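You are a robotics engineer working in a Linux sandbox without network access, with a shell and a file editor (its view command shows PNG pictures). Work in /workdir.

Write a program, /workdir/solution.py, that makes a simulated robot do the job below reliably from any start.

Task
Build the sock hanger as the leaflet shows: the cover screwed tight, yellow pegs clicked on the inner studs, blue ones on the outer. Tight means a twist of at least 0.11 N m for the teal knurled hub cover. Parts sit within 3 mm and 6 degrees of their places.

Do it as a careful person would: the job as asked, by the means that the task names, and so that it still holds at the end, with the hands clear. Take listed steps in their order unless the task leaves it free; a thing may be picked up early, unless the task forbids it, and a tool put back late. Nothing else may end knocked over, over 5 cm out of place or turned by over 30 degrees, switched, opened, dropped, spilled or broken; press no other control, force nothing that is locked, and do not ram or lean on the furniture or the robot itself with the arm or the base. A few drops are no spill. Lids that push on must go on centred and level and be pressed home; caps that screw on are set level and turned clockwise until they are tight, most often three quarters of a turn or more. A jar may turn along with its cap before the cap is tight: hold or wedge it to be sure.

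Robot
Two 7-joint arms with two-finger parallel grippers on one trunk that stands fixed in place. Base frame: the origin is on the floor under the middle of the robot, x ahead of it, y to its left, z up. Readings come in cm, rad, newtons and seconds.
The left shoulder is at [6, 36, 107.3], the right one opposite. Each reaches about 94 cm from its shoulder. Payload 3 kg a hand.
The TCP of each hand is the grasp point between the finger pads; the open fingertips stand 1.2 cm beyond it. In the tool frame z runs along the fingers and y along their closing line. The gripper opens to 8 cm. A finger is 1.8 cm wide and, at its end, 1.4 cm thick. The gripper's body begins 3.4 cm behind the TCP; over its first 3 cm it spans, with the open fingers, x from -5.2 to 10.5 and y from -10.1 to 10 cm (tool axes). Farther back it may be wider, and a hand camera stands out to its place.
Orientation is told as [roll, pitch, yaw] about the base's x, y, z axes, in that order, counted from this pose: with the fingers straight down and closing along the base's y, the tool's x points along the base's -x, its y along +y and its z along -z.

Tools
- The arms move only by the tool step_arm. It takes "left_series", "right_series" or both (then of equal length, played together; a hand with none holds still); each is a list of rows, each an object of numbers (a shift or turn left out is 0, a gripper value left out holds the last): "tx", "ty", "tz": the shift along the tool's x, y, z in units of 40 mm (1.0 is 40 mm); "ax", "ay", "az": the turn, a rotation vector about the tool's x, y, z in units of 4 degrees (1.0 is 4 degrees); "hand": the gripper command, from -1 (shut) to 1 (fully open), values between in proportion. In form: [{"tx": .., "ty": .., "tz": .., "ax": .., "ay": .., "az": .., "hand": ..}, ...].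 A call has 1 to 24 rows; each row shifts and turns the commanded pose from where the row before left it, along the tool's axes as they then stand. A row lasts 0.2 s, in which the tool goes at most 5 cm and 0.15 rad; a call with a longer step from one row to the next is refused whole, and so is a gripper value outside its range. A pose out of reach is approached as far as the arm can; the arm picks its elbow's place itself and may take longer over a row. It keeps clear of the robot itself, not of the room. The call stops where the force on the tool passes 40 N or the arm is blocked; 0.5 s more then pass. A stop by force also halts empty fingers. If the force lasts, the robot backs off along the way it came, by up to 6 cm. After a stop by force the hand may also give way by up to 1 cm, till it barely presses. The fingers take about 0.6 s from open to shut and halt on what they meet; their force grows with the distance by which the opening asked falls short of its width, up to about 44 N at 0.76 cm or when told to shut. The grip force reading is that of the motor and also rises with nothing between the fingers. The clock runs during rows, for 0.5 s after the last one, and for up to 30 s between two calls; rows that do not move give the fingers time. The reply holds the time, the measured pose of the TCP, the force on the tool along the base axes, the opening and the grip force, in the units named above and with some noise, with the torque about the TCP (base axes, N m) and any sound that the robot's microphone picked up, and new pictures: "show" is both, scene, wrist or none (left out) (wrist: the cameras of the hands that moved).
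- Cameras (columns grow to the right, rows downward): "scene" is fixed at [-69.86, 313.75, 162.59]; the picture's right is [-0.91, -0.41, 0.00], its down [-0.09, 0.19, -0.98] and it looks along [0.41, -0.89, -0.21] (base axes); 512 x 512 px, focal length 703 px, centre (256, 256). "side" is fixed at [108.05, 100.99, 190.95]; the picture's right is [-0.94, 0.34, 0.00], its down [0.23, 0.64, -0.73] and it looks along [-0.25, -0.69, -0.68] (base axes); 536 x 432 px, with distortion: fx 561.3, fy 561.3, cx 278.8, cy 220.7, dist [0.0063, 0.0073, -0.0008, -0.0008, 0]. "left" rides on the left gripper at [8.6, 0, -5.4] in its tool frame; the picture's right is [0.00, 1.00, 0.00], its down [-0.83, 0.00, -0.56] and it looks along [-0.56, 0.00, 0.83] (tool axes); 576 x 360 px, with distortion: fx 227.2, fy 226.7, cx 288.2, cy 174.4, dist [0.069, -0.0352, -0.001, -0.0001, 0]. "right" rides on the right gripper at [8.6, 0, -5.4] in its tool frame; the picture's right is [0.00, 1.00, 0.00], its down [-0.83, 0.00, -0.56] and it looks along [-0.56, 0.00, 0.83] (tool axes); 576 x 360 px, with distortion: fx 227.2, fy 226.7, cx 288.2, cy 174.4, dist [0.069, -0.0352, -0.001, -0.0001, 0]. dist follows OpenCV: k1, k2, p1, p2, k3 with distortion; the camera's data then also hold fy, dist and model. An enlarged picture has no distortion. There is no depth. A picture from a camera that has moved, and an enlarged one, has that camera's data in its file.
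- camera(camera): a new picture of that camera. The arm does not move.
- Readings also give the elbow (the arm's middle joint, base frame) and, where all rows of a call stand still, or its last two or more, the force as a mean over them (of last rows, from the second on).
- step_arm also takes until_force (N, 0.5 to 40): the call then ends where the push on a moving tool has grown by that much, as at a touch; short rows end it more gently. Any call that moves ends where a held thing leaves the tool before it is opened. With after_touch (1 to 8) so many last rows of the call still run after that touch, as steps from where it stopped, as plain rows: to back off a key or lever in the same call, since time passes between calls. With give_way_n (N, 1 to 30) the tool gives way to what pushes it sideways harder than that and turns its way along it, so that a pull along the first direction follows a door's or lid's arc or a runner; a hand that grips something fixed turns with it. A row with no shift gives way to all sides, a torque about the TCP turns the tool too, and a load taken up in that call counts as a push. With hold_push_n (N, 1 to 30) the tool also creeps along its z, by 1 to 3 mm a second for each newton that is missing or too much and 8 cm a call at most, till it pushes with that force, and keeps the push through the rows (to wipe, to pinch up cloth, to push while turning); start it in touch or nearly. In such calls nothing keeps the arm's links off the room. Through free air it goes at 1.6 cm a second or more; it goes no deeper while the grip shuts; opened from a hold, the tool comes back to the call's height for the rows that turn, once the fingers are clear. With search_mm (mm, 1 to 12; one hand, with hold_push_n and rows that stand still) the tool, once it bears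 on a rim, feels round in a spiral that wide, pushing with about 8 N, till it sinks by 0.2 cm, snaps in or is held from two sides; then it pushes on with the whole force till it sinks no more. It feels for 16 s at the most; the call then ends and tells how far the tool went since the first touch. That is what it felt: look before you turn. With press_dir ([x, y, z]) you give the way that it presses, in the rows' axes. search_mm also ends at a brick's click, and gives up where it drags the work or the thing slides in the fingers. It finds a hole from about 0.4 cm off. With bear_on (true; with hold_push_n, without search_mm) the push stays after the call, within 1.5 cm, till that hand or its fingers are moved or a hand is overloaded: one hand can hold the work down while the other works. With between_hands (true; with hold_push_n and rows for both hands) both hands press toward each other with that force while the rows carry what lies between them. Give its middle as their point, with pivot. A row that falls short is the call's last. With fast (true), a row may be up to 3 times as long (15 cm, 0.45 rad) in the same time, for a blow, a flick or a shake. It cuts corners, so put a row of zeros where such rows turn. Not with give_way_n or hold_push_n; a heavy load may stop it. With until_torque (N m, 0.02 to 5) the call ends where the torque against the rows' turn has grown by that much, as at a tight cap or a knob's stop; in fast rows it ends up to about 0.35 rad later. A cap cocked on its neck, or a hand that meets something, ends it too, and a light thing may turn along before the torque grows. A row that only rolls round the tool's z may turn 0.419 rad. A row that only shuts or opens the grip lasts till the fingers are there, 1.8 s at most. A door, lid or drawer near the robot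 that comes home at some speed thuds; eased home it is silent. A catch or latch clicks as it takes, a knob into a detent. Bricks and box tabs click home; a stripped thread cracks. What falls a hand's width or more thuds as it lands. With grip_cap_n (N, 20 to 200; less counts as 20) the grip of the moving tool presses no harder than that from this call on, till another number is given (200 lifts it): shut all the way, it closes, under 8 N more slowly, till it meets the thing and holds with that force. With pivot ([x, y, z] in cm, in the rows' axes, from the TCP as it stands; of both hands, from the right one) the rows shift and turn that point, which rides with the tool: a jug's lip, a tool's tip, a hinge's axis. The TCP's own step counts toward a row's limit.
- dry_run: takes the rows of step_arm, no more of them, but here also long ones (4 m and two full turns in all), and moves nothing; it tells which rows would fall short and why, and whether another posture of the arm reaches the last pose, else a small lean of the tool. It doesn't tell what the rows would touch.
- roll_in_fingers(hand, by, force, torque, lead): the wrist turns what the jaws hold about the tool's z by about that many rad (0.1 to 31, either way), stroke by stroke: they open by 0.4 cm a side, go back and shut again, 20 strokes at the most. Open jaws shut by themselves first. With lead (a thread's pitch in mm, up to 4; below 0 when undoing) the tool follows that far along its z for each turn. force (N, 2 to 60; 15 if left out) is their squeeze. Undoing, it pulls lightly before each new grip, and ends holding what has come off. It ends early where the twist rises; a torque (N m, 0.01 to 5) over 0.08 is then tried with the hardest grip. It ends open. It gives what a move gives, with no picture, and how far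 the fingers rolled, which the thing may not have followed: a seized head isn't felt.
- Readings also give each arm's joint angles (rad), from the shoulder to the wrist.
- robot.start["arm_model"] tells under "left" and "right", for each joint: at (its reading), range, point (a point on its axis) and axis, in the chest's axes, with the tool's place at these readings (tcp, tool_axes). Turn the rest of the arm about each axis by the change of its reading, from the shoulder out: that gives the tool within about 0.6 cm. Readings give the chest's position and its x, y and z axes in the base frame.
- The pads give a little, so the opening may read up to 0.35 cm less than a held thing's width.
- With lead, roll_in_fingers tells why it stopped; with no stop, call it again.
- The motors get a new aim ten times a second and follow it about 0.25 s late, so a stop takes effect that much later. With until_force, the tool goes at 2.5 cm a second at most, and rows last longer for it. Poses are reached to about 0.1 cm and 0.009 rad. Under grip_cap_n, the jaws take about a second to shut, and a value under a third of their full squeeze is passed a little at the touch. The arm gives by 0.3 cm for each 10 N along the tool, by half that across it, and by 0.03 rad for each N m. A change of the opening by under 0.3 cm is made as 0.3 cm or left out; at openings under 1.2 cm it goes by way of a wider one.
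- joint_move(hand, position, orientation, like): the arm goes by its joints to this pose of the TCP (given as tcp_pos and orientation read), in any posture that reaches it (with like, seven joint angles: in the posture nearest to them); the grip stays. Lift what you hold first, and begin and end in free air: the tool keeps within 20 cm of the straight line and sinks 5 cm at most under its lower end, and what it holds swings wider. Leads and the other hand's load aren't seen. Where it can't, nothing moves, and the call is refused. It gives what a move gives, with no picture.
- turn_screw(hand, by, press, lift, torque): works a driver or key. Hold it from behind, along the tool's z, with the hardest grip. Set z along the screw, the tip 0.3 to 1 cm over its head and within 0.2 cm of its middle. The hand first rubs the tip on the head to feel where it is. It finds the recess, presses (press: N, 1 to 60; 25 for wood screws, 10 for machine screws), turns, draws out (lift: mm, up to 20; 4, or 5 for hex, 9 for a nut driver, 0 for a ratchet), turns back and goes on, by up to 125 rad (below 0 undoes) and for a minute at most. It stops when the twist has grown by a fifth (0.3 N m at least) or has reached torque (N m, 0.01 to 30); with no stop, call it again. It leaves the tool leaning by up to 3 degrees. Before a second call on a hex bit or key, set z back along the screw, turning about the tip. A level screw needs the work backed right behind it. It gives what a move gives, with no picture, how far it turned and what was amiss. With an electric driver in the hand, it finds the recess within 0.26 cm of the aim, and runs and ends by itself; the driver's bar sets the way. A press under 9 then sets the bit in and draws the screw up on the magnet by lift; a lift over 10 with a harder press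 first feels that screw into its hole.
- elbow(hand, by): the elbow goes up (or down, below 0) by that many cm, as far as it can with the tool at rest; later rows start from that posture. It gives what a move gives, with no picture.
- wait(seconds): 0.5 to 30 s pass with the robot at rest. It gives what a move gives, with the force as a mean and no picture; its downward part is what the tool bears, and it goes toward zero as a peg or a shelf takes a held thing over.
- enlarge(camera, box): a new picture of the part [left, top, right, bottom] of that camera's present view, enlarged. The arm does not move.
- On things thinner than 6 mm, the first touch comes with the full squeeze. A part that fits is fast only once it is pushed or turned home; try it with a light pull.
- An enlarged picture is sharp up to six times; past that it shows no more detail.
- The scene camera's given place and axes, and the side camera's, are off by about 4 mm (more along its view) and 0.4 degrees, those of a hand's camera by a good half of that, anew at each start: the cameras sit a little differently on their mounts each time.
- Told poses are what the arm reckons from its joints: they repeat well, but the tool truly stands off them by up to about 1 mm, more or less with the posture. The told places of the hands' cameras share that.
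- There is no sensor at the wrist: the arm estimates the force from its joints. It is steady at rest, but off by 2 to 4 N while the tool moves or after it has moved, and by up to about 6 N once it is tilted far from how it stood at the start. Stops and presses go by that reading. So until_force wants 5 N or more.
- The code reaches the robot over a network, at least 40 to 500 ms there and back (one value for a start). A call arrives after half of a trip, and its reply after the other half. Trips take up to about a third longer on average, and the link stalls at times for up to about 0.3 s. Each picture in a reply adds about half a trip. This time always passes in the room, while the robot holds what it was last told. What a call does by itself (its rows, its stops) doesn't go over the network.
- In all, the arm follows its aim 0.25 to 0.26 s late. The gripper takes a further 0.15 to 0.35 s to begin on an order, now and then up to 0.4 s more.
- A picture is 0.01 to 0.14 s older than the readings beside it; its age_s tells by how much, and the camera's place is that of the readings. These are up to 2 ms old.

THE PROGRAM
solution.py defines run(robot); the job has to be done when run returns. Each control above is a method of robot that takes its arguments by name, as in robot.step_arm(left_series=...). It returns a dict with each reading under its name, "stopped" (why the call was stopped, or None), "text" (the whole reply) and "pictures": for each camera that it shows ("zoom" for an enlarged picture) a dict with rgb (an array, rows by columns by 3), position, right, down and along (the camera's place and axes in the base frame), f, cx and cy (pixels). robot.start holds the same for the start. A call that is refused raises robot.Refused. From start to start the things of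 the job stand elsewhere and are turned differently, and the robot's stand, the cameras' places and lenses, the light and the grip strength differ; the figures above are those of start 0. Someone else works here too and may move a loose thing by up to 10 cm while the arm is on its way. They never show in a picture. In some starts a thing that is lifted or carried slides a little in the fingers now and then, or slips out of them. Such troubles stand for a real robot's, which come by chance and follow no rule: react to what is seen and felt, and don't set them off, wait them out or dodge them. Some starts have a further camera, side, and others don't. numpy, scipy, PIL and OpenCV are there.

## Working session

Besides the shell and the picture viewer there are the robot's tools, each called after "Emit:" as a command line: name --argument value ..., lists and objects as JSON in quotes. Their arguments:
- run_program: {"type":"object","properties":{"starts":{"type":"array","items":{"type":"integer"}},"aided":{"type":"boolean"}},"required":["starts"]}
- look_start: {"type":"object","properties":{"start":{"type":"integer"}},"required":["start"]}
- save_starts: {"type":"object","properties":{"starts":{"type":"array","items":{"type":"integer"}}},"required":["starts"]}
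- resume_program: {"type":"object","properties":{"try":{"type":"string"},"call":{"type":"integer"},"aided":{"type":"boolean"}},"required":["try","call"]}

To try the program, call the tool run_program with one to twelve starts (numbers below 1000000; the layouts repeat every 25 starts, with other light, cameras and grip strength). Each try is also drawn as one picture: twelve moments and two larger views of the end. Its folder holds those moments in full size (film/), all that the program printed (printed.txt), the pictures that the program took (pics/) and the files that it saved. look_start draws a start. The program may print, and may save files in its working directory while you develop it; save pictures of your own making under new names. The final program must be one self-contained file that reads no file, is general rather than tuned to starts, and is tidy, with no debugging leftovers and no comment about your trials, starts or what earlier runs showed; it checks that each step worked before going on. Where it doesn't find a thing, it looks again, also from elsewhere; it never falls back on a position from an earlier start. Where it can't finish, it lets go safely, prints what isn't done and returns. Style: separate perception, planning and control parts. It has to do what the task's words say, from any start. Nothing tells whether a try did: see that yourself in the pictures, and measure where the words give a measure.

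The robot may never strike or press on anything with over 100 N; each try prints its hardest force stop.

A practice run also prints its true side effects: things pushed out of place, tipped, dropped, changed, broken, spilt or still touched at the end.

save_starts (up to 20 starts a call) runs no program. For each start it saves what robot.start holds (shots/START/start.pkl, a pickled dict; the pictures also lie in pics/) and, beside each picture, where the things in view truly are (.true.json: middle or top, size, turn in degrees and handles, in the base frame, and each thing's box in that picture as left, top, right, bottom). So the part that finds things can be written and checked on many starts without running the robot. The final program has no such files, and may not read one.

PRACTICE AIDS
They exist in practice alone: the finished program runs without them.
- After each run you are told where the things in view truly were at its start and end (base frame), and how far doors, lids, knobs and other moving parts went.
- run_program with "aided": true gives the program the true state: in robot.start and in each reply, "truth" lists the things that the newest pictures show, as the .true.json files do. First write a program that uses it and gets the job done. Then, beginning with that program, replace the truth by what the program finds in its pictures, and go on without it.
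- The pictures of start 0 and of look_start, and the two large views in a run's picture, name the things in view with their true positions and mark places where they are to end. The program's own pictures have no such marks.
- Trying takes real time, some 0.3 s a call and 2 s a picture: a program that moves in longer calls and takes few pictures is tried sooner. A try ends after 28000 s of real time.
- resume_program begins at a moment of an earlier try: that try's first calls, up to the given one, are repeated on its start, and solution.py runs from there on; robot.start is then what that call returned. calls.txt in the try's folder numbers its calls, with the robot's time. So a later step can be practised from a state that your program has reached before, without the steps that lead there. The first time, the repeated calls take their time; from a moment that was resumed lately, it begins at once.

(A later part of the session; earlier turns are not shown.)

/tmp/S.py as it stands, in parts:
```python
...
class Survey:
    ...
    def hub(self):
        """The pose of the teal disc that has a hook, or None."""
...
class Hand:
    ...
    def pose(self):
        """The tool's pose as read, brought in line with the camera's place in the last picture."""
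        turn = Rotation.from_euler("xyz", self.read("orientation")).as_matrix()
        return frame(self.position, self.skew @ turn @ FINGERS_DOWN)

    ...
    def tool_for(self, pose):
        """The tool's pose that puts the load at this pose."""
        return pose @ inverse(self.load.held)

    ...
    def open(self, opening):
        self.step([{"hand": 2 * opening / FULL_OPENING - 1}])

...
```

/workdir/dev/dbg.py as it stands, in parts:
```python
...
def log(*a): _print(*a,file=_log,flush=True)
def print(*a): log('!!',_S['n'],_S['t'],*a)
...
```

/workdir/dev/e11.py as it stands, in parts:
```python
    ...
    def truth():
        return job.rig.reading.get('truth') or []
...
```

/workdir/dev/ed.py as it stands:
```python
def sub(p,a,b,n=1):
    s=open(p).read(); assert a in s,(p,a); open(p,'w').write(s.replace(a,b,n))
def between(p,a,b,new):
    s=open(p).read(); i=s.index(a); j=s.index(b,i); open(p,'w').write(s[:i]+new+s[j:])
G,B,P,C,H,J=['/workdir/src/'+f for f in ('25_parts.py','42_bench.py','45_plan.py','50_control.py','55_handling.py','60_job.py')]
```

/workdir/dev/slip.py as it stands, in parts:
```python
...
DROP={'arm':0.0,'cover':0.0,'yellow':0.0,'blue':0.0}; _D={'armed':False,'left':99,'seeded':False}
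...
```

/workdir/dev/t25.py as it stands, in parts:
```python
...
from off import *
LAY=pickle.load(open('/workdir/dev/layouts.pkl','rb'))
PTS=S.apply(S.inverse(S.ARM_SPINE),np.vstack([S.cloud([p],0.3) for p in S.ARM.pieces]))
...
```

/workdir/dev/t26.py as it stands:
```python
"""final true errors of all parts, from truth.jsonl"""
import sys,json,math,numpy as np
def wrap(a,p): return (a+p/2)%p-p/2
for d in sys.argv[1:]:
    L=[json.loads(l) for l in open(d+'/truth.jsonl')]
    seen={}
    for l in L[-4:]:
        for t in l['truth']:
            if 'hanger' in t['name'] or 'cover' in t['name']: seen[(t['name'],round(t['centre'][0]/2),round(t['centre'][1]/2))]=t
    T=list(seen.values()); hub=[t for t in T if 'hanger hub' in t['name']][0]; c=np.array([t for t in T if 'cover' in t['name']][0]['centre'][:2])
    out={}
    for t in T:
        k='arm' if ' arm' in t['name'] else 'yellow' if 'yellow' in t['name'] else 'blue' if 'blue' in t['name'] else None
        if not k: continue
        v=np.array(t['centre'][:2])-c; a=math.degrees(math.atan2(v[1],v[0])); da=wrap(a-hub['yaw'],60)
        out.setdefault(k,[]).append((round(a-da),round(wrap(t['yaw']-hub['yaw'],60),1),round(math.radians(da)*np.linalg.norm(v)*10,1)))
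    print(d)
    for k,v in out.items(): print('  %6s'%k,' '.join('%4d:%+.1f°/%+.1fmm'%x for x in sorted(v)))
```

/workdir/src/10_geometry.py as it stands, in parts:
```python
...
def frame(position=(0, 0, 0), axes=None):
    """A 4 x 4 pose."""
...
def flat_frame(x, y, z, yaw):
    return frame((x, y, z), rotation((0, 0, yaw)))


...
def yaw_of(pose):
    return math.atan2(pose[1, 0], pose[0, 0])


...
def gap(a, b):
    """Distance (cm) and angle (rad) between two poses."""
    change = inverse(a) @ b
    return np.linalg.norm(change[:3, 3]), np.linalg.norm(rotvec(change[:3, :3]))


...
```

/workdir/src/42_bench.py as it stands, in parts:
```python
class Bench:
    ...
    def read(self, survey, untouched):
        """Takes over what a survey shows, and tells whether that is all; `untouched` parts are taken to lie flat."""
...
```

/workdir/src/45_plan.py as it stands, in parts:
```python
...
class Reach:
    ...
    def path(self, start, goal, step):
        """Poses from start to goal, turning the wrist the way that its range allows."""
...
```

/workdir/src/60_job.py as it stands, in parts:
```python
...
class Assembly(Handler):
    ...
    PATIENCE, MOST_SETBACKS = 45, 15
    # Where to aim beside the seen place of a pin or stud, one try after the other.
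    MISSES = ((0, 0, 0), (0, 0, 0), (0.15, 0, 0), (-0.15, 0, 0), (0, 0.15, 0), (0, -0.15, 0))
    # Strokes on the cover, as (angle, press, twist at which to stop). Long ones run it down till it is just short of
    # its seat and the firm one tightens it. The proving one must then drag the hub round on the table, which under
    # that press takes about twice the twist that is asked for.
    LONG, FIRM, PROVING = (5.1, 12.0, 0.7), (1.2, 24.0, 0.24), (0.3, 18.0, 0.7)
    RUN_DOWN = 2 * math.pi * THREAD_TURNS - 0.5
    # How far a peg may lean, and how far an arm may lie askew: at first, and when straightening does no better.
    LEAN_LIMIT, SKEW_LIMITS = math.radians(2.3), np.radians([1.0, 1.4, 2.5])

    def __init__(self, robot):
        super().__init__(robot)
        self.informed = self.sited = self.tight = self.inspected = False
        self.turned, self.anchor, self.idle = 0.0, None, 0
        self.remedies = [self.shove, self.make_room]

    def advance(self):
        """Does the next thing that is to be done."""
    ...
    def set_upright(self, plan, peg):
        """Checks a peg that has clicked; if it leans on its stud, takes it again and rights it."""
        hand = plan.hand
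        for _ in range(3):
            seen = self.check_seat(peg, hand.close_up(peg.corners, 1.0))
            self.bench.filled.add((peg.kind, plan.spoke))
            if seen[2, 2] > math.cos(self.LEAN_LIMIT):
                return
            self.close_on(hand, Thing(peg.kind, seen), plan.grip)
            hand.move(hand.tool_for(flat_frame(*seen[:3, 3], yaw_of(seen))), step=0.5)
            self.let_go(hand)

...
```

```bash
cd /workdir; cp -r src bak/l; cat > dev/sum.sh <<'EOF'
#!/bin/bash
# sum.sh NNN : one line per start of a dev run
for s in /workdir/runs/$1_*; do echo $(basename $s) $(grep -c DROP $s/log.txt) drops $(grep -c '^> straighten' $s/log.txt) straighten $(grep -c '^> carry_hanger' $s/log.txt) carries $(grep '!!' $s/log.txt | tail -1) $(grep HANGER $s/log.txt | tail -1 | grep -o 'skews \[[^]]*\]'); done
cat /workdir/runs/$1_*/log.txt | grep '^!!' | sed 's/^!! [0-9]* [^ ]* //' | sort | uniq -c | sort -rn
EOF
chmod +x dev/sum.sh; dev/sum.sh 031; python3 dev/t26.py runs/031_* | grep -E "blue|yellow" | cut -c1-140
```

```text
031_start717 5 drops 5 straighten 5 carries !! 702 1294.3 The sock hanger is built. skews [-0.4 0.3 -0.4 0.1 0.3 -0.4]
031_start718 5 drops 4 straighten 6 carries !! 738 1252.9 The sock hanger is built. skews [-0.5 -0.3 0.2 -0. 0.9 0.7]
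031_start719 5 drops 1 straighten 5 carries !! 700 1238.1 The sock hanger is built. skews [-0.3 0.3 -0.7 -0.3 -0.5 0.2]
031_start720 4 drops 6 straighten 6 carries !! 896 1566.3 The sock hanger is built. skews [-0.6 0.6 -0.4 0.4 -0.3 0.4]
031_start722 5 drops 4 straighten 7 carries !! 790 1462.1 The sock hanger is built. skews [-0.1 0.3 -0. -0.7 -0.1 0.1]
031_start723 5 drops 6 straighten 7 carries !! 907 1756.3 The sock hanger is built. skews [-0.1 0.1 0.8 0.7 0.2 0.5]
031_start724 5 drops 9 straighten 7 carries !! 1061 2241.6 The sock hanger is built. skews [ 0.3 0.8 -0.2 -0.1 0.7 0.6]
031_start728 5 drops 6 straighten 5 carries !! 835 1414.8 The sock hanger is built. skews [ 0.7 0.4 0.7 -0.3 -0.3 0.5]
031_start731 5 drops 5 straighten 4 carries !! 827 1448.7 The sock hanger is built. skews [ 0.3 0.2 1. 0.7 0.1 -0.2]
031_start733 3 drops 7 straighten 5 carries !! 710 1547.2 The sock hanger is built. skews [0.1 0.3 0.4 0.9 0.7 0.1]
031_start737 2 drops 4 straighten 6 carries !! 626 1133.3 The sock hanger is built. skews [-0.6 0.4 -0.6 -0.8 0.3 0.1]
031_start740 5 drops 5 straighten 6 carries !! 812 1450.6 The sock hanger is built. skews [-0.3 0.1 0.8 0. -0.6 -0.7]
     24 Looking the table over again: the yellow part is not in the jaws.
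     16 Looking the table over again: the blue part is not in the jaws.
     12 The sock hanger is built.
     12 Looking the table over again: the arm part is not in the jaws.
      7 Looking the table over again: the cover part is not in the jaws.
      4 Looking the table over again: the arm part is not where it was.
      2 Looking the table over again: the yellow part is not where it was.
      2 Looking the table over again: the hub part is not where it was.
      1 Looking the table over again: the right hand did not get to where it was sent.
      1 Looking the table over again: the cover part is not where it was.
  yellow -151:-2.0°/-0.6mm  -91:+0.0°/-0.5mm  -31:+0.0°/-0.8mm   29:-1.0°/-1.5mm   89:-1.0°/-1.5mm  149:+0.0°/-0.8mm
    blue -151:-1.0°/-2.2mm  149:-1.0°/-0.8mm
  yellow -155:+0.0°/-0.7mm  -95:+0.0°/-0.4mm  -35:+0.0°/-0.5mm   25:+1.0°/-0.3mm   85:+0.0°/+0.6mm  145:-1.0°/-0.5mm
    blue  -35:+0.0°/-0.6mm  145:-1.0°/-1.9mm
  yellow -146:+0.0°/-0.2mm  -86:-1.0°/+0.8mm  -26:+0.0°/-0.9mm   34:+0.0°/-0.2mm   94:+0.0°/-0.2mm  154:+1.0°/+0.9mm
    blue  -26:+1.0°/-1.4mm  154:+1.0°/+0.3mm
  yellow -151:+0.0°/+0.3mm  -91:+1.0°/+0.5mm  -31:+1.0°/+0.6mm   29:-1.0°/-1.1mm   89:+1.0°/-0.5mm  149:-1.0°/-1.3mm
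    blue   29:-1.0°/-2.2mm   89:+0.0°/-0.5mm
  yellow -152:+0.0°/-0.4mm  -92:+0.0°/+0.0mm  -32:-1.0°/-0.6mm   28:-1.0°/+0.1mm   88:+0.0°/+0.1mm  148:-1.0°/-0.6mm
    blue -152:+1.0°/+0.4mm   28:+0.0°/-0.5mm
  yellow -145:+0.0°/-0.3mm  -85:-1.0°/-0.7mm  -25:+0.0°/-0.6mm   35:-1.0°/-0.3mm   95:-1.0°/-0.7mm  155:+0.0°/-2.0mm
    blue  -25:+0.0°/-1.3mm  155:-1.0°/-2.2mm
  yellow -148:+2.0°/+2.0mm  -88:+1.0°/+0.9mm  -28:+1.0°/+0.9mm   32:+0.0°/+1.5mm   92:+0.0°/-0.1mm  152:+1.0°/+0.4mm
    blue  -28:+1.0°/+1.9mm   92:+0.0°/+0.9mm
  yellow -146:+1.0°/+0.4mm  -86:+1.0°/+0.8mm  -26:+0.0°/+0.5mm   34:+0.0°/+0.6mm   94:-2.0°/-1.2mm  154:-1.0°/-0.4mm
    blue  -86:-1.0°/+1.8mm  154:-1.0°/-1.0mm
  yellow -148:+2.0°/+0.6mm  -88:+0.0°/-0.1mm  -28:+1.0°/+1.3mm   32:+1.0°/+0.6mm   92:+0.0°/-0.1mm  152:+0.0°/+0.4mm
    blue  -88:+1.0°/+0.9mm  -28:+0.0°/+1.4mm
  yellow -151:+1.0°/-0.6mm  -91:+0.0°/+0.5mm  -31:+1.0°/+0.9mm   29:+0.0°/+1.6mm   89:+1.0°/+1.5mm  149:+0.0°/-0.3mm
    blue  -91:+0.0°/+0.5mm   89:+0.0°/+1.6mm
  yellow -148:+1.0°/+0.1mm  -88:+0.0°/-1.1mm  -28:+0.0°/-0.9mm   32:+1.0°/+0.6mm   92:-1.0°/+1.0mm  152:-2.0°/-0.5mm
    blue -148:+1.0°/+1.8mm   32:+0.0°/+1.0mm
  yellow -150:+1.0°/+1.0mm  -90:+1.0°/+1.0mm  -30:+2.0°/-0.5mm   30:-1.0°/-1.3mm   90:-3.0°/+0.0mm  150:+0.0°/-0.1mm
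    blue -150:+1.0°/+1.1mm  150:+1.0°/-0.2mm
```

View /workdir/runs/031_start724/film.png

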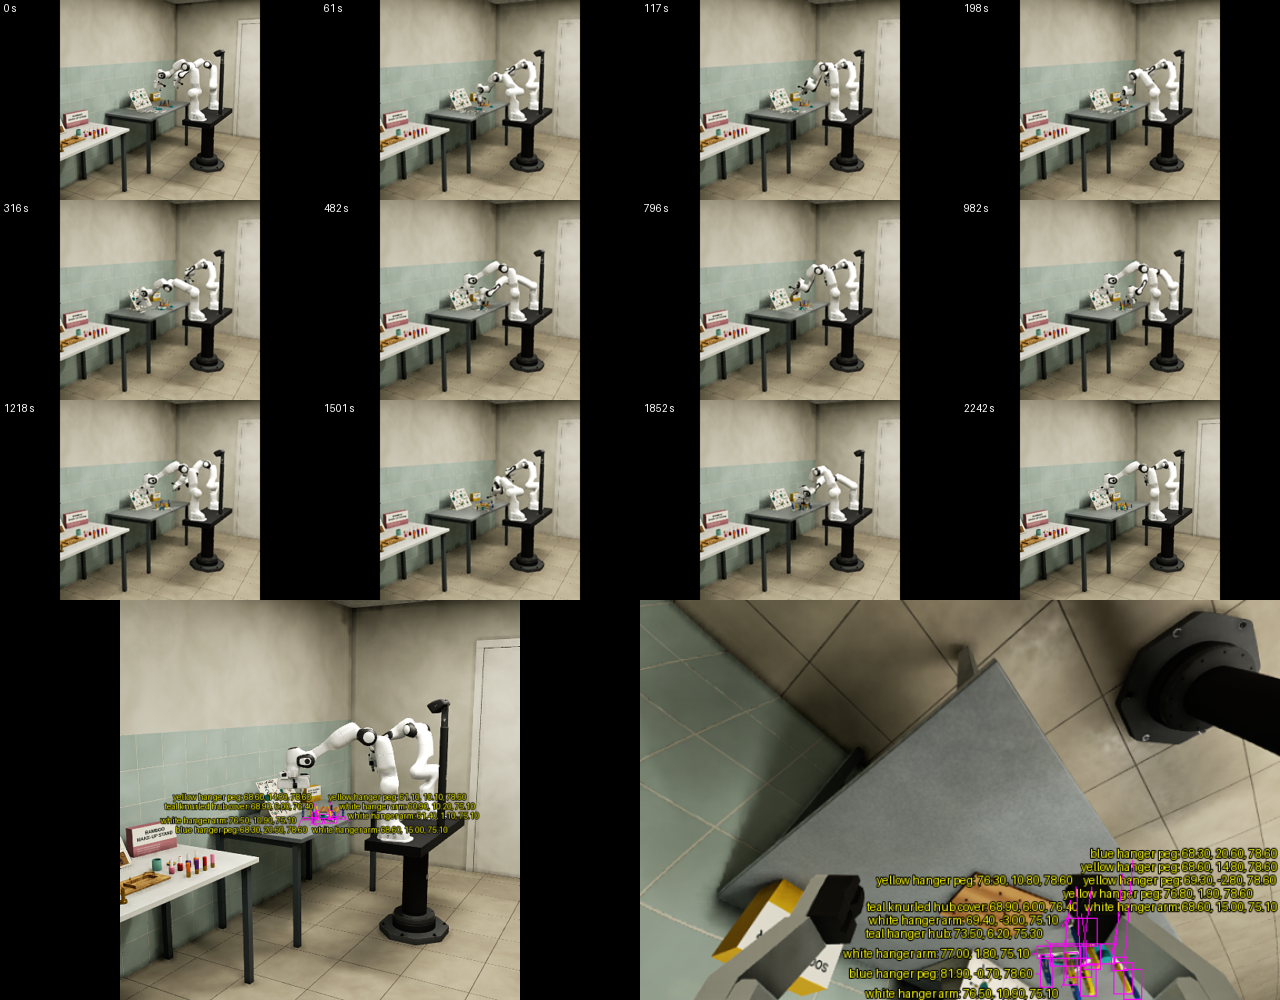

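```bash
cd /workdir && cat > /tmp/q.py <<'EOF'
import glob,re,json,math,numpy as np,collections
A=[]
for f in sorted(glob.glob('runs/02[6-9]*/log.txt')+glob.glob('runs/03*/log.txt')):
    for l in open(f):
        m=re.match(r'  SEAT \d+ (yellow|blue) \[(.*?)\]',l)
        if m: A.append([float(x) for x in m.group(2).split()])
A=np.array(A); np.set_printoptions(precision=2,suppress=True,linewidth=200)
print(len(A)); 
for q in (50,90,99,100): print(q,np.percentile(abs(A),q,axis=0))
tilt=collections.Counter(); yaw=collections.Counter()
for f in sorted(glob.glob('runs/02[6-9]*/truth.jsonl')+glob.glob('runs/03*/truth.jsonl')):
    if 'is built' not in open(f.replace('truth.jsonl','log.txt')).read()[-200:]: continue
    T=json.loads(open(f).readlines()[-1])['truth']; hub=[t for t in T if 'hanger hub' in t['name']][0]
    for t in T:
        if 'hanger peg' in t['name']:
            tilt[t['tilt']]+=1
            e=abs((t['yaw']-hub['yaw']+30)%60-30)
            if 'yellow' in t['name']: yaw[e]+=1
            if t['tilt']>=3 or ('yellow' in t['name'] and e>=4): print(f,t)
print('tilt',sorted(tilt.items())); print('yellow yaw',sorted(yaw.items()))
EOF
python3 /tmp/q.py
```

```text
848
50 [0.04 0.06 0.07 0.34 0.18 0.31]
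90 [0.1  0.15 0.1  1.37 0.62 0.88]
99 [0.2  0.24 0.13 2.94 1.05 1.77]
100 [0.25 0.27 0.15 4.49 1.5  3.52]
tilt [(0, 321), (1, 39)]
yellow yaw [(0.0, 97), (1.0, 120), (2.0, 44), (3.0, 9)]
```

```bash
cd /workdir && cat > /tmp/q.py <<'EOF'
import glob,re,json
for d in sorted(glob.glob('runs/031_*')):
    log=open(d+'/log.txt').read(); n0=int(re.search(r'> fit_peg (\d+)',log).group(1)); rel=[]
    for l in open(d+'/truth.jsonl'):
        l=json.loads(l); T={t['name']:t for t in l['truth']}
        if l['n']>=n0 and 'teal hanger hub' in T and 'teal knurled hub cover' in T: rel.append((T['teal knurled hub cover']['yaw']-T['teal hanger hub']['yaw'])%360)
    Mz=[float(x) for x in re.findall(r'Mz=(\S+)',log[log.rfind('> turn_cover'):log.find('> fit_peg')])]
    print(d,rel[0],rel[-1],min(rel),max(rel),Mz)
EOF
python3 /tmp/q.py; sed -n '/> tighten/,/> fit_peg/p' runs/031_start717/log.txt | grep -v TRUTH | cut -c1-260 | head -50
```

```text
runs/031_start717 139.0 138.0 138.0 139.0 [0.06, 0.01, 0.01, 0.0, 0.01, 0.13, 0.12, 0.31, 0.02, -0.04, -0.03, -0.04]
runs/031_start718 84.0 84.0 83.0 84.0 [0.01, -0.08, -0.13, -0.08, -0.11, -0.07, -0.09, 0.3, 0.08, 0.01, 0.12, 0.01]
runs/031_start719 132.0 133.0 132.0 133.0 [-0.19, -0.13, -0.14, -0.05, -0.04, -0.1, -0.11, 0.17, -0.02, -0.06, -0.09, 0.1]
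runs/031_start720 116.0 117.0 116.0 117.0 [0.31, 0.19, 0.06, -0.01, -0.01, 0.12, 0.17, 0.2, 0.19, 0.11, 0.16, 0.06]
runs/031_start722 17.0 17.0 17.0 18.0 [0.09, 0.18, 0.15, 0.12, 0.13, 0.04, 0.04, 0.18, 0.02, -0.09, -0.14, -0.22]
runs/031_start723 143.0 143.0 143.0 144.0 [-0.24, -0.11, -0.12, -0.02, -0.02, -0.15, -0.17, 0.1, 0.01, -0.1, -0.14, -0.19]
runs/031_start724 112.0 113.0 112.0 113.0 [0.02, 0.26, 0.27, 0.26, 0.26, 0.05, 0.03, 0.24, 0.17, 0.06, 0.0, 0.21]
runs/031_start728 114.0 114.0 114.0 115.0 [-0.09, -0.05, -0.04, -0.05, -0.06, -0.06, -0.07, 0.28, -0.01, -0.08, -0.03, 0.03]
runs/031_start731 234.0 234.0 234.0 235.0 [0.0, 0.08, 0.09, 0.09, 0.1, 0.04, 0.04, 0.32, 0.14, 0.04, 0.0, -0.32]
runs/031_start733 106.0 106.0 106.0 107.0 [0.17, 0.22, 0.18, 0.19, 0.16, 0.08, 0.08, 0.24, 0.04, 0.03, 0.0, 0.06]
runs/031_start737 116.0 116.0 115.0 116.0 [0.14, 0.19, 0.18, 0.12, 0.13, 0.06, 0.05, 0.33, -0.06, -0.12, 0.07, 0.05]
runs/031_start740 115.0 115.0 115.0 116.0 [-0.09, 0.11, 0.1, 0.08, 0.04, -0.02, 0.02, 0.16, -0.03, -0.11, -0.16, -0.2]
> tighten 252 t=476.9
    253 t=482.5 r24 p=[65.37  7.1  90.71] a=[2.87 0.54] F=[0.9 0.3 0. ] Mz=-0.08 w=8.0 j=[ 0.5  0.7  0.2  1.6 -0.9  0.7 -1.6] 
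    254 t=483.6 r2 p=[65.06  7.01 91.75] a=[-3.14  0.59] F=[ 0.2  1.9 -0.6] Mz=-0.21 w=8.0 j=[ 0.5  0.6  0.2  1.7 -1.   0.5 -1.7] 
  COVER 255 s=0.78 [69.06  6.94 75.34] h 1.415
  HOOK 0.95
  HANGER 255 hub [ 69.06   6.94  73.93 -38.23] skews [2.1 2.  3.3 1.9 1.8 2.3] s [0.8  0.8  0.78 0.82 0.84 0.89]
> turn_cover 255 t=None (1.2, 24.0, 0.24) (0.3, 18.0, 0.7)
    256 t=485.9 r5 p=[69.06  7.01 80.08] a=[ 2.88 -0.01] F=[ 1.9 -0.1  0. ] Mz=-0.05 w=4.6 j=[ 0.3  1.1  0.4  1.1 -0.4  1.  -2.1] 
  COVER 257 s=0.81 [69.07  6.97 75.43] h 1.499
    258 t=488.4 r4 p=[69.06  7.   77.44] a=[2.88 0.01] F=[ 0.1 -0.5  0.9] Mz=0.08 w=4.6 j=[ 0.3  1.1  0.4  1.1 -0.4  1.  -2.1] 
    259 t=490.2 r1 p=[69.07  7.   77.44] a=[2.88 0.01] F=[ 0.3 -0.3  0.8] Mz=0.02 w=3.11 j=[ 0.3  1.1  0.4  1.1 -0.4  1.  -2.1] 
    260 t=491.3 r2 p=[69.13  6.94 77.44] a=[2.89 0.01] F=[0.1 0.8 0.2] Mz=0.04 w=3.11 j=[ 0.3  1.1  0.4  1.1 -0.4  1.  -2.1] 
    261 t=492.8 r4 p=[69.12  6.93 77.42] a=[2.88 0.01] F=[-3.5 -1.7 23.6] Mz=-0.04 w=3.11 j=[ 0.3  1.1  0.4  1.1 -0.5  1.  -2.1] 
    262 t=495.3 r24 p=[69.13  6.89 77.42] a=[2.66 0.01] F=[0.4 0.5 3.4] Mz=0.1 w=3.11 j=[ 0.4  1.1  0.4  1.1 -0.4  0.9 -1.9] stopped in row 6 (right hand): the torque grew by the amount asked; the commanded pose is now the measured one
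    263 t=496.8 r4 p=[69.17  6.93 77.41] a=[2.66 0.02] F=[-0.5 -0.1 16.6] Mz=0.09 w=3.11 j=[ 0.4  1.1  0.4  1.1 -0.4  0.9 -1.9] 
    264 t=498.7 r6 p=[69.22  6.94 77.36] a=[2.36 0.02] F=[-5.1 -2.  19.2] Mz=0.15 w=3.11 j=[ 0.4  1.1  0.3  1.1 -0.4  0.9 -1.6] 
    265 t=500.0 r3 p=[69.27  6.96 77.37] a=[2.35 0.01] F=[-2.4 -0.4  5.1] Mz=0.17 w=3.11 j=[ 0.4  1.1  0.3  1.1 -0.4  0.9 -1.6] 
    266 t=501.3 r1 p=[69.17  6.91 77.15] a=[2.35 0.01] F=[-0.1  1.6  1. ] Mz=0.13 w=4.6 j=[ 0.4  1.1  0.3  1.1 -0.4  0.9 -1.6] 
    267 t=502.2 r1 p=[69.15  6.89 78.39] a=[2.35 0.01] F=[ 0.7  0.4 -0.3] Mz=0.03 w=4.6 j=[ 0.4  1.1  0.3  1.2 -0.4  0.9 -1.6] 
    268 t=504.6 r8 p=[65.02  7.04 91.56] a=[-3.13  0.6 ] F=[1.4 1.5 1.1] Mz=0.01 w=8.0 j=[ 0.5  0.6  0.1  1.7 -1.   0.5 -1.7] 
  COVER 269 s=0.83 [69.26  6.96 75.33] h 1.407
  HOOK 0.95
  HANGER 269 hub [ 69.26   6.96  73.93 -37.73] skews [1.5 1.8 3.4 2.  1.  1.5] s [0.81 0.8  0.8  0.8  0.82 0.83]
> turn_cover 269 t=None (1.2, 24.0, 0.24) (0.3, 18.0, 0.7)
    270 t=507.0 r5 p=[69.28  6.9  80.18] a=[ 2.88 -0.  ] F=[0.9 0.8 0.8] Mz=0.06 w=4.6 j=[ 0.3  1.1  0.4  1.1 -0.4  1.  -2.1] 
  COVER 271 s=0.81 [69.25  6.95 75.43] h 1.498
    272 t=509.5 r4 p=[69.25  7.02 77.48] a=[ 2.88 -0.  ] F=[-0.3  1.1  0.9] Mz=0.01 w=4.6 j=[ 0.4  1.1  0.4  1.1 -0.4  1.  -2.1] 
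    273 t=511.1 r1 p=[69.27  7.   77.46] a=[ 2.88 -0.  ] F=[-0.2  1.   0.8] Mz=0.01 w=3.07 j=[ 0.4  1.1  0.4  1.1 -0.4  1.  -2.1] 
    274 t=512.2 r2 p=[69.1   6.96 77.48] a=[ 2.88 -0.  ] F=[0.8 2.1 0.4] Mz=0.0 w=3.07 j=[ 0.3  1.1  0.4  1.1 -0.4  1.  -2.1] 
    275 t=513.7 r4 p=[69.09  6.95 77.47] a=[2.88 0.  ] F=[-2.9 -0.3 23. ] Mz=0.01 w=3.07 j=[ 0.4  1.1  0.4  1.1 -0.4  1.  -2.1] 
    276 t=515.3 r24 p=[69.11  6.91 77.47] a=[2.74 0.01] F=[0.1 0.3 2.3] Mz=0.13 w=3.07 j=[ 0.4  1.1  0.4  1.1 -0.4  0.9 -2. ] stopped in row 4 (right hand): the torque grew by the amount asked; the commanded pose is now the measured one
    277 t=516.8 r4 p=[69.13  6.94 77.46] a=[2.74 0.01] F=[-1.5 -0.7 18.4] Mz=0.12 w=3.07 j=[ 0.4  1.1  0.4  1.1 -0.4  0.9 -2. ] 
    278 t=518.9 r6 p=[69.23  7.   77.44] a=[2.46 0.  ] F=[-0.5  0.4 19.6] Mz=0.31 w=3.07 j=[ 0.4  1.1  0.3  1.1 -0.4  0.9 -1.7] 
    279 t=520.2 r3 p=[69.22  6.98 77.44] a=[2.45 0.01] F=[0.5 1.  5.7] Mz=0.02 w=3.07 j=[ 0.4  1.1  0.3  1.1 -0.4  0.9 -1.7] 
    280 t=521.9 r1 p=[69.21  6.98 77.43] a=[2.45 0.  ] F=[-0.3  0.7  0.4] Mz=-0.04 w=4.56 j=[ 0.4  1.1  0.3  1.1 -0.4  0.9 -1.7] 
    281 t=522.8 r1 p=[69.14  6.96 78.3 ] a=[2.45 0.  ] F=[ 1.5  0.3 -0.4] Mz=-0.03 w=4.56 j=[ 0.4  1.1  0.3  1.1 -0.4  0.9 -1.7] 
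    282 t=525.0 r7 p=[65.2   6.94 91.61] a=[3.14 0.6 ] F=[ 0.6  0.7 -1. ] Mz=-0.04 w=7.96 j=[ 0.5  0.6  0.1  1.7 -1.   0.5 -1.7] 
  COVER 283 s=0.85 [69.27  6.96 75.34] h 1.414
  HOOK 0.95
  HANGER 283 hub [ 69.27   6.96  73.93 -52.43] skews [1.7 1.6 2.8 1.7 1.2 1.9] s [0.84 0.82 0.85 0.82 0.85 0.86]
> fit_peg 283 t=None yellow
```

```bash
cd /workdir && cat > /tmp/p.py <<'EOF'
import sys
sys.path.insert(0,'/workdir/dev')
from ed import *
sub(J,'''        """Checks a peg that has clicked; if it leans on its stud, takes it again and rights it."""''','''        """Checks a peg that has clicked; if it leans or is turned on its stud, takes it again and rights it."""''')
sub(J,'if seen[2, 2] > math.cos(self.LEAN_LIMIT):','if gap(peg.pose, seen)[1] < self.PEG_LIMIT:')
sub(J,'hand.tool_for(flat_frame(*seen[:3, 3], yaw_of(seen))), step=0.5)','hand.tool_for(frame(seen[:3, 3], peg.pose[:3, :3])), step=0.5)')
sub(J,'''    # How far a peg may lean, and how far an arm may lie askew: at first, and when straightening does no better.
    LEAN_LIMIT, SKEW_LIMITS = math.radians(2.3), np.radians([1.0, 1.4, 2.5])
''','''    # By what angle a peg may be off, and an arm: at first, and when straightening does no better.
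    PEG_LIMIT, SKEW_LIMITS = math.radians(2.5), np.radians([1.0, 1.4, 2.5])
''')
EOF
python3 /tmp/p.py && awk 'length>120' src/*.py; cat src/00_head.py src/10_geometry.py src/20_shapes_core.py src/30_view.py src/35_fit.py
```

```text
"""Builds the sock hanger: six arms into the hub, the cover screwed tight, then the pegs.

Units are cm, rad and newtons. Poses are 4 x 4 matrices in the robot's base frame.
"""

import collections
import contextlib
import copy
import functools
import itertools
import math

import cv2
import numpy as np
from scipy.spatial import ConvexHull
from scipy.spatial.transform import Rotation

# ============================================================================
# Geometry
# ============================================================================

UP = np.array([0.0, 0.0, 1.0])


def rotation(vector):
    return cv2.Rodrigues(np.asarray(vector, float))[0]


def rotvec(matrix):
    return Rotation.from_matrix(matrix).as_rotvec()


def frame(position=(0, 0, 0), axes=None):
    """A 4 x 4 pose."""
    pose = np.eye(4)
    pose[:3, 3] = position
    if axes is not None:
        pose[:3, :3] = axes
    return pose


def flat_frame(x, y, z, yaw):
    return frame((x, y, z), rotation((0, 0, yaw)))


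def roll_frame(angle):
    return frame(axes=rotation((angle, 0, 0)))


def twist_frame(twist):
    return frame(twist[:3], rotation(twist[3:]))


def inverse(pose):
    return frame(-pose[:3, :3].T @ pose[:3, 3], pose[:3, :3].T)


def apply(pose, points):
    return np.asarray(points, float) @ pose[:3, :3].T + pose[:3, 3]


def shifted(pose, x=0.0, y=0.0, z=0.0):
    """The pose moved along the base axes."""
    return frame((x, y, z)) @ pose


def yaw_of(pose):
    return math.atan2(pose[1, 0], pose[0, 0])


def wrap(angle, period=2 * math.pi):
    return (angle + period / 2) % period - period / 2


def heading(angle):
    return np.array([math.cos(angle), math.sin(angle)])


def grid(*axes):
    """All combinations of the values, as rows."""
    return np.array(list(itertools.product(*axes)), float)


def gap(a, b):
    """Distance (cm) and angle (rad) between two poses."""
    change = inverse(a) @ b
    return np.linalg.norm(change[:3, 3]), np.linalg.norm(rotvec(change[:3, :3]))


def hull_of(points):
    """The convex outline of points seen from above."""
    return cv2.convexHull(np.ascontiguousarray(np.asarray(points)[:, :2], np.float32))[:, 0]


def depth_in(outline, point):
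    """How far a point lies inside a convex outline (negative outside)."""
    return cv2.pointPolygonTest(outline, (float(point[0]), float(point[1])), True)


# ============================================================================
# Models of the parts and of the gripper
# ============================================================================


class Shape:
    """A rigid part as a union of convex pieces, with the edges that a camera can trace.

    `solids` are traced and hide what lies behind them, `marks` (flat outlines such as the
    mouth of a hole) are only traced, `screens` only hide, `bulk` only takes up room.
    """

    def __init__(self, solids=(), marks=(), screens=(), bulk=()):
        self.pieces = list(solids) + list(screens) + list(bulk)
        self.hulls, corners, ends, normals, owners = [], [], [], [], []
        count = 0
        for points in solids:
            hull = ConvexHull(points)
            for face, beside in enumerate(hull.neighbors):
                for k, other in enumerate(beside):
                    pair = hull.equations[[face, other], :3]
                    if other > face and pair[0] @ pair[1] < 0.9999:
                        ends.append(np.delete(hull.simplices[face], k) + count)
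                        normals.append(pair)
                        owners.append(len(self.hulls))
            self.hulls.append(np.unique(hull.equations.round(6), axis=0))
            corners.append(points)
            count += len(points)
        for points in marks:
            for k in range(len(points)):
                ends.append(np.array([k, (k + 1) % len(points)]) + count)
                normals.append([UP, UP])
                owners.append(-1)
            corners.append(points)
            count += len(points)
        for points in screens:
            self.hulls.append(np.unique(ConvexHull(points).equations.round(6), axis=0))
            corners.append(points)
        self.corners = np.vstack(corners)
        self.ends, self.normals, self.owners = np.array(ends), np.array(normals), np.array(owners)
        if ends:
            self.sharp = ((self.normals[:, 0] * self.normals[:, 1]).sum(1) < 0.8) | (self.owners < 0)

    def skins(self):
        """Points all over each piece."""
        return [cloud([piece]) for piece in self.pieces]

    def cloud(self):
        return np.vstack(self.skins)

    def hides(self, points, eye, margin=-0.004):
        """Which points (own frame) are hidden from the eye by this shape."""
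        hidden = np.zeros(len(points), bool)
        for planes in self.hulls:
            start = points @ planes[:, :3].T + planes[:, 3] - margin
            slope = (planes[:, :3] @ eye + planes[:, 3] - margin) - start
            with np.errstate(divide="ignore", invalid="ignore"):
                cross = -start / slope
            enter = np.where(slope < 0, cross, 0.0).max(1)
            leave = np.where(slope >= 0, cross, 1.0).min(1)
            hidden |= np.maximum(enter, 0.0) < np.minimum(leave, 1.0)
        return hidden

    def trace(self, view, pose, blockers=(), spacing=5.0, everywhere=False):
        """Points on the visible edges: (edge index, fraction along it, own-frame point, tangent)."""
        eye = apply(inverse(pose), view.position)
        a, b = self.corners[self.ends[:, 0]], self.corners[self.ends[:, 1]]
        facing = (self.normals * (eye - a)[:, None]).sum(2) > 0
        edges = np.flatnonzero((facing[:, 0] != facing[:, 1]) | (self.sharp & facing.all(1)))
        length = np.linalg.norm(view.project(apply(pose, a[edges])) - view.project(apply(pose, b[edges])), axis=1)
        total = np.cumsum(np.minimum(length, 2000.0))
        at = np.arange(spacing / 2, total[-1], spacing)
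        which = np.searchsorted(total, at)
        part = ((total[which] - at) / np.minimum(length[which], 2000.0))[:, None]
        edges = edges[which]
        points = a[edges] + part * (b[edges] - a[edges])
        world = apply(pose, points)
        keep = view.covers(world) | everywhere
        edges, part, points, world = edges[keep], part[keep], points[keep], world[keep]
        keep = ~self.hides(points, eye)
        for k, planes in enumerate(self.hulls):
            buried = (points @ planes[:, :3].T + planes[:, 3]).max(1) < 0.005
            keep &= ~buried | (self.owners[edges] == k) | (self.owners[edges] < 0)
        for shape, place in list(blockers) + view.blockers:
            back = inverse(place)
            keep &= ~shape.hides(apply(back, world), apply(back, view.position), margin=0.06)
        tangents = b[edges] - a[edges]
        tangents /= np.linalg.norm(tangents, axis=1, keepdims=True)
        return edges[keep], part[keep], points[keep], tangents[keep]


def box(x0, x1, y0, y1, z0, z1):
    return grid((x0, x1), (y0, y1), (z0, z1))


def ring(radius, z, centre=(0, 0), sides=20):
    a = np.arange(sides) * 2 * math.pi / sides
    radius *= 2 / (1 + math.cos(math.pi / sides))
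    return np.stack([centre[0] + radius * np.cos(a), centre[1] + radius * np.sin(a), np.full(sides, z)], 1)


def lathe(profile, centre=(0, 0), sides=20):
    """A convex body of revolution from (radius, height) pairs."""
    return np.vstack([ring(r, z, centre, sides) for r, z in profile])


def slab(outline, half):
    """An (x, z) outline drawn out to both sides in y."""
    return np.array([(x, y, z) for x, z in outline for y in (-half, half)], float)


def rod(a, b, radius):
    """A level round bar between two points."""
    along = b - a
    bar = lathe([(radius, 0), (radius, np.linalg.norm(along))], sides=12)[:, [2, 0, 1]]
    return apply(flat_frame(*a, math.atan2(along[1], along[0])), bar)


def cloud(pieces, spacing=0.6):
    """Points all over convex pieces."""
    points = []
    for piece in pieces:
        axes = [np.linspace(a, b, 2 + int((b - a) / spacing)) for a, b in zip(piece.min(0), piece.max(0))]
        nodes, planes = grid(*axes), ConvexHull(piece).equations
        depth = (nodes @ planes[:, :3].T + planes[:, 3]).max(1)
        points += [piece, nodes[(depth < 1e-6) & (depth > -0.9 * spacing)]]
    return np.vstack(points)


# ============================================================================
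# Perception
# ============================================================================

GAMMA = 2.0


def even_tones(light):
    """Light on a scale on which edges in shadow count as much as bright ones."""
    return 22 * np.sqrt(255 * light ** (1 / GAMMA) + 8.0)


class View:
    """One picture with its camera; `mount` corrects the told place and axes of the camera."""

    def __init__(self, picture, mount=np.zeros(6), blockers=()):
        self.rgb = np.ascontiguousarray(picture["rgb"])
        self.told = frame(picture["position"], np.array([picture[k] for k in ("right", "down", "along")]).T)
        self.focal = np.array([picture["f"], picture.get("fy", picture["f"])], float)
        self.centre = np.array([picture["cx"], picture["cy"]], float) - 0.5
        self.dist = np.array(picture["dist"], float) if "dist" in picture else None
        self.size = np.array(self.rgb.shape[1::-1])
        self.blockers = list(blockers)
        self.light = cv2.GaussianBlur((self.rgb.astype(np.float32) / 255) ** GAMMA, (0, 0), 0.8)
        self.remount(mount)

    def remount(self, mount):
        self.pose = self.told @ twist_frame(mount)
        self.position = self.pose[:3, 3]

    def tints(self):
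        """The same picture in pure colours, free of shading and shadows."""
        view, tones = copy.copy(self), self.light ** (1 / GAMMA) + 0.02
        view.light = (1.5 * tones / tones.sum(2, keepdims=True)) ** GAMMA
        return view

    def local(self, points):
        return (points - self.position) @ self.pose[:3, :3]

    def project(self, points):
        local = self.local(np.asarray(points, float))
        depth = np.maximum(local[..., 2], 0.5)
        x, y = local[..., 0] / depth, local[..., 1] / depth
        if self.dist is not None:
            k1, k2, p1, p2, k3 = self.dist
            r2 = np.minimum(x * x + y * y, 2.4)
            gain = 1 + r2 * (k1 + r2 * (k2 + r2 * k3))
            x, y = (x * gain + 2 * p1 * x * y + p2 * (r2 + 2 * x * x),
                    y * gain + p1 * (r2 + 2 * y * y) + 2 * p2 * x * y)
        return np.stack([x, y], -1) * self.focal + self.centre

    def covers(self, points, border=4):
        pixels = self.project(points)
        return (self.local(points)[..., 2] > 1) & ((pixels > border) & (pixels < self.size - 1 - border)).all(-1)

    def scale(self, point):
        """Pixels per cm at that point."""
        return self.focal[0] / max(self.local(np.asarray(point, float))[2], 1.0)

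    def sample(self, pixels, image=None):
        """Colours at an (n, m, 2) array of pixels."""
        pixels = pixels.astype(np.float32)
        return cv2.remap(self.light if image is None else image, pixels[..., 0], pixels[..., 1],
                         cv2.INTER_LINEAR, borderMode=cv2.BORDER_REPLICATE)


def edge_normals(view, pose, points, tangents):
    """Pixels of own-frame points, and the unit vectors across and along their edges."""
    pixels = view.project(apply(pose, points))
    along = view.project(apply(pose, points + 0.01 * tangents)) - pixels
    along /= np.linalg.norm(along, axis=1, keepdims=True) + 1e-9
    return pixels, along[:, ::-1] * (1, -1), along


def find_edges(view, pixels, across, along, reach):
    """For each pixel the offset to the best image edge within reach, and that edge's strength."""
    span = int(math.ceil(reach * 1.5)) + 4
    steps = np.arange(-span, span + 1)
    line = pixels[:, None] + steps[None, :, None] * across[:, None]
    light = sum(view.sample(line + k * along[:, None]) for k in (-2.5, -1.25, 0, 1.25, 2.5)) / 5
    rows = np.arange(len(pixels))
    strength, slope = (np.linalg.norm(p[:, 2:] - p[:, :-2], axis=2) / 2 for p in (even_tones(light), light))
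    middle = strength[:, 2:-2]
    peak = (middle >= strength[:, 1:-3]) & (middle >= strength[:, 3:-1])
    merit = np.where(peak, middle, 0) * np.exp(-(steps[3:-3] / reach) ** 2)
    best = merit.argmax(1) + 2
    found = np.where(merit.max(1) > 0, strength[rows, best], 0.0)
    best += slope[rows[:, None], best[:, None] + (-1, 0, 1)].argmax(1) - 1
    left, middle, right = (slope[rows, best + k] for k in (-1, 0, 1))
    fine = np.clip(0.5 * (left - right) / np.minimum(left - 2 * middle + right, -1e-7), -0.5, 0.5)
    return steps[best + 1] + fine, found


class Fit:
    """A fitted pose; `support` is the share of the part's visible edges that the picture confirms."""

    def __init__(self, pose, support, count):
        self.pose, self.support, self.count = pose, support, count


ON_TABLE = (2.0, 2.0, 0.03, 0.0, 0.0, 0.3)
ROUND = (2.0, 2.0, 0.03, 0.0, 0.0, 0.0)
STAGES = (0.3, 0.2, 0.12, 0.07, 0.04, 0.03)


def match_edges(shape, pose, view, reach, blockers=()):
    """Own-frame edge points with their pixels, normals, offsets to the image edges and weights."""
    points, tangents = shape.trace(view, pose, blockers, spacing=4.0)[2:]
    if len(points) == 0:
        return None
    pixels, across, along = edge_normals(view, pose, points, tangents)
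    reach = max(reach * view.scale(apply(pose, points.mean(0))), 1.6)
    offset, strength = find_edges(view, pixels, across, along, reach)
    return points, pixels, across, offset, np.clip((strength - 1.5) / 6, 0, 1), reach


def robust_step(slopes, offsets, weights, widths, drift, sigma):
    """The parameter step that best explains the offsets, under a Gaussian prior."""
    step = np.zeros(len(sigma))
    for _ in range(5):
        weight = weights / (1 + ((offsets - slopes @ step) / widths) ** 2) ** 2 / (20 + 10 * widths ** 2)
        step = np.linalg.solve(slopes.T @ (slopes * weight[:, None]) + np.diag(sigma ** -2.0),
                               slopes.T @ (weight * offsets) - drift / sigma ** 2)
    return step


def fit_pose(shape, start, views, sigma=ON_TABLE, stages=STAGES, blockers=(), basis=np.eye(4)):
    """Refines a pose on image edges; sigma is the freedom along and about the axes of a basis in the part's frame."""
    sigma = np.array(sigma, float)
    free = np.flatnonzero(sigma)
    twist = np.zeros(6)

    def moved(change):
        return start @ basis @ twist_frame(change) @ inverse(basis)

    for reach in stages:
        rows = []
        for view in views:
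            found = match_edges(shape, moved(twist), view, reach, blockers)
            if found:
                points, pixels, across, offset, weight, width = found
                slopes = [((view.project(apply(moved(twist + 1e-4 * np.eye(6)[k]), points)) - pixels) * across).sum(1)
                          for k in free]
                rows.append((np.array(slopes).T / 1e-4, offset, weight, np.full(len(offset), 0.5 * width)))
        if not rows:
            return Fit(start, 0.0, 0)
        twist[free] += robust_step(*map(np.concatenate, zip(*rows)), twist[free], sigma[free])
    return rate_pose(shape, moved(twist), views, blockers)


def rate_pose(shape, pose, views, blockers=()):
    hits = []
    for view in views:
        found = match_edges(shape, pose, view, 0.12, blockers)
        if found:
            hits.append(found[4] * (np.abs(found[3]) < max(0.4 * found[5], 1.0)))
    hits = np.concatenate(hits) if hits else np.zeros(0)
    return Fit(pose, float(hits.mean()) if len(hits) else 0.0, len(hits))


def edge_scores(shape, start, view, changes, step, blockers):
    """How well the picture's edges bear out the part at each of some small changes of its pose."""
    points, tangents = shape.trace(view, start, blockers, spacing=6.0)[2:]
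    if len(points) < 10:
        return np.zeros(len(changes))
    pick = np.linspace(0, len(points) - 1, min(len(points), 300)).astype(int)
    points, tangents = points[pick], tangents[pick]
    across = edge_normals(view, start, points, tangents)[1].astype(np.float32)
    blur = max(0.5 * step * view.scale(apply(start, points.mean(0))), 0.7)
    image = cv2.GaussianBlur(even_tones(view.light), (0, 0), blur)
    slope_u, slope_v = (cv2.Sobel(image, cv2.CV_32F, a, b) * (blur / 8) for a, b in ((1, 0), (0, 1)))
    scores = []
    for poses in np.array_split(start @ changes, 1 + len(changes) // 500):
        pixels = view.project(points @ poses[:, :3, :3].transpose(0, 2, 1) + poses[:, None, :3, 3])
        du, dv = view.sample(pixels, slope_u), view.sample(pixels, slope_v)
        square = np.linalg.norm(du * across[:, :1] + dv * across[:, 1:], axis=2)
        skew = np.linalg.norm(du * across[:, 1:] - dv * across[:, :1], axis=2)
        scores.append((np.maximum(square - skew, 0) / (square + 10)).mean(1))
    return np.concatenate(scores)


def search_pose(shape, start, views, spans, step, blockers=(), basis=np.eye(4), lever=5.0):
    """The best pose on a grid round the start; spans are half widths along and about the axes of the basis."""
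    twists = grid(*(np.linspace(-span, span, 2 * math.ceil(span * (1 if k < 3 else lever) / step) + 1)
                    for k, span in enumerate(spans)))
    changes = basis @ np.array([twist_frame(twist) for twist in twists]) @ inverse(basis)
    scores = sum(edge_scores(shape, start, view, changes, step, blockers) for view in views)
    return start @ changes[(scores - 1e-6 * np.abs(twists).sum(1)).argmax()]


def fit_mount(shape, poses, views, mount):
    """The camera's error on its mount, and the part's pose, from several views of one resting part."""
    count = len(views)
    sigma = np.array([0.3] * 3 + [0.004] * 3 + [3.0, 3.0, 3.0, 0.5] + [0.03] * (3 * count))
    start = poses[0]
    state = np.concatenate([mount, np.zeros(4 + 3 * count)])

    def arrange(values, k):
        views[k].remount(values[:6])
        return shifted(start @ flat_frame(*values[6:10]), *values[10 + 3 * k:13 + 3 * k])

    for stage, reach in enumerate((0.06, 0.08, 0.06, 0.04, 0.03, 0.03)):
        rows = []
        for k, view in enumerate(views):
            pose = arrange(state, k)
            points, pixels, across, offset, weight, width = match_edges(shape, pose if stage else poses[k], view, reach)
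            target = pixels + offset[:, None] * across
            pixels = view.project(apply(pose, points))
            slopes = []
            for nudge in 1e-4 * np.eye(len(state)):
                nudged = apply(arrange(state + nudge, k), points)
                slopes.append(((view.project(nudged) - pixels) * across).sum(1) / 1e-4)
            rows.append((np.array(slopes).T, ((target - pixels) * across).sum(1), weight,
                         np.full(len(offset), 0.5 * width if stage else 15.0)))
        state += robust_step(*map(np.concatenate, zip(*rows)), state, sigma)
    for view in views:
        view.remount(state[:6])
    return state[:6], start @ flat_frame(*state[6:10])
```

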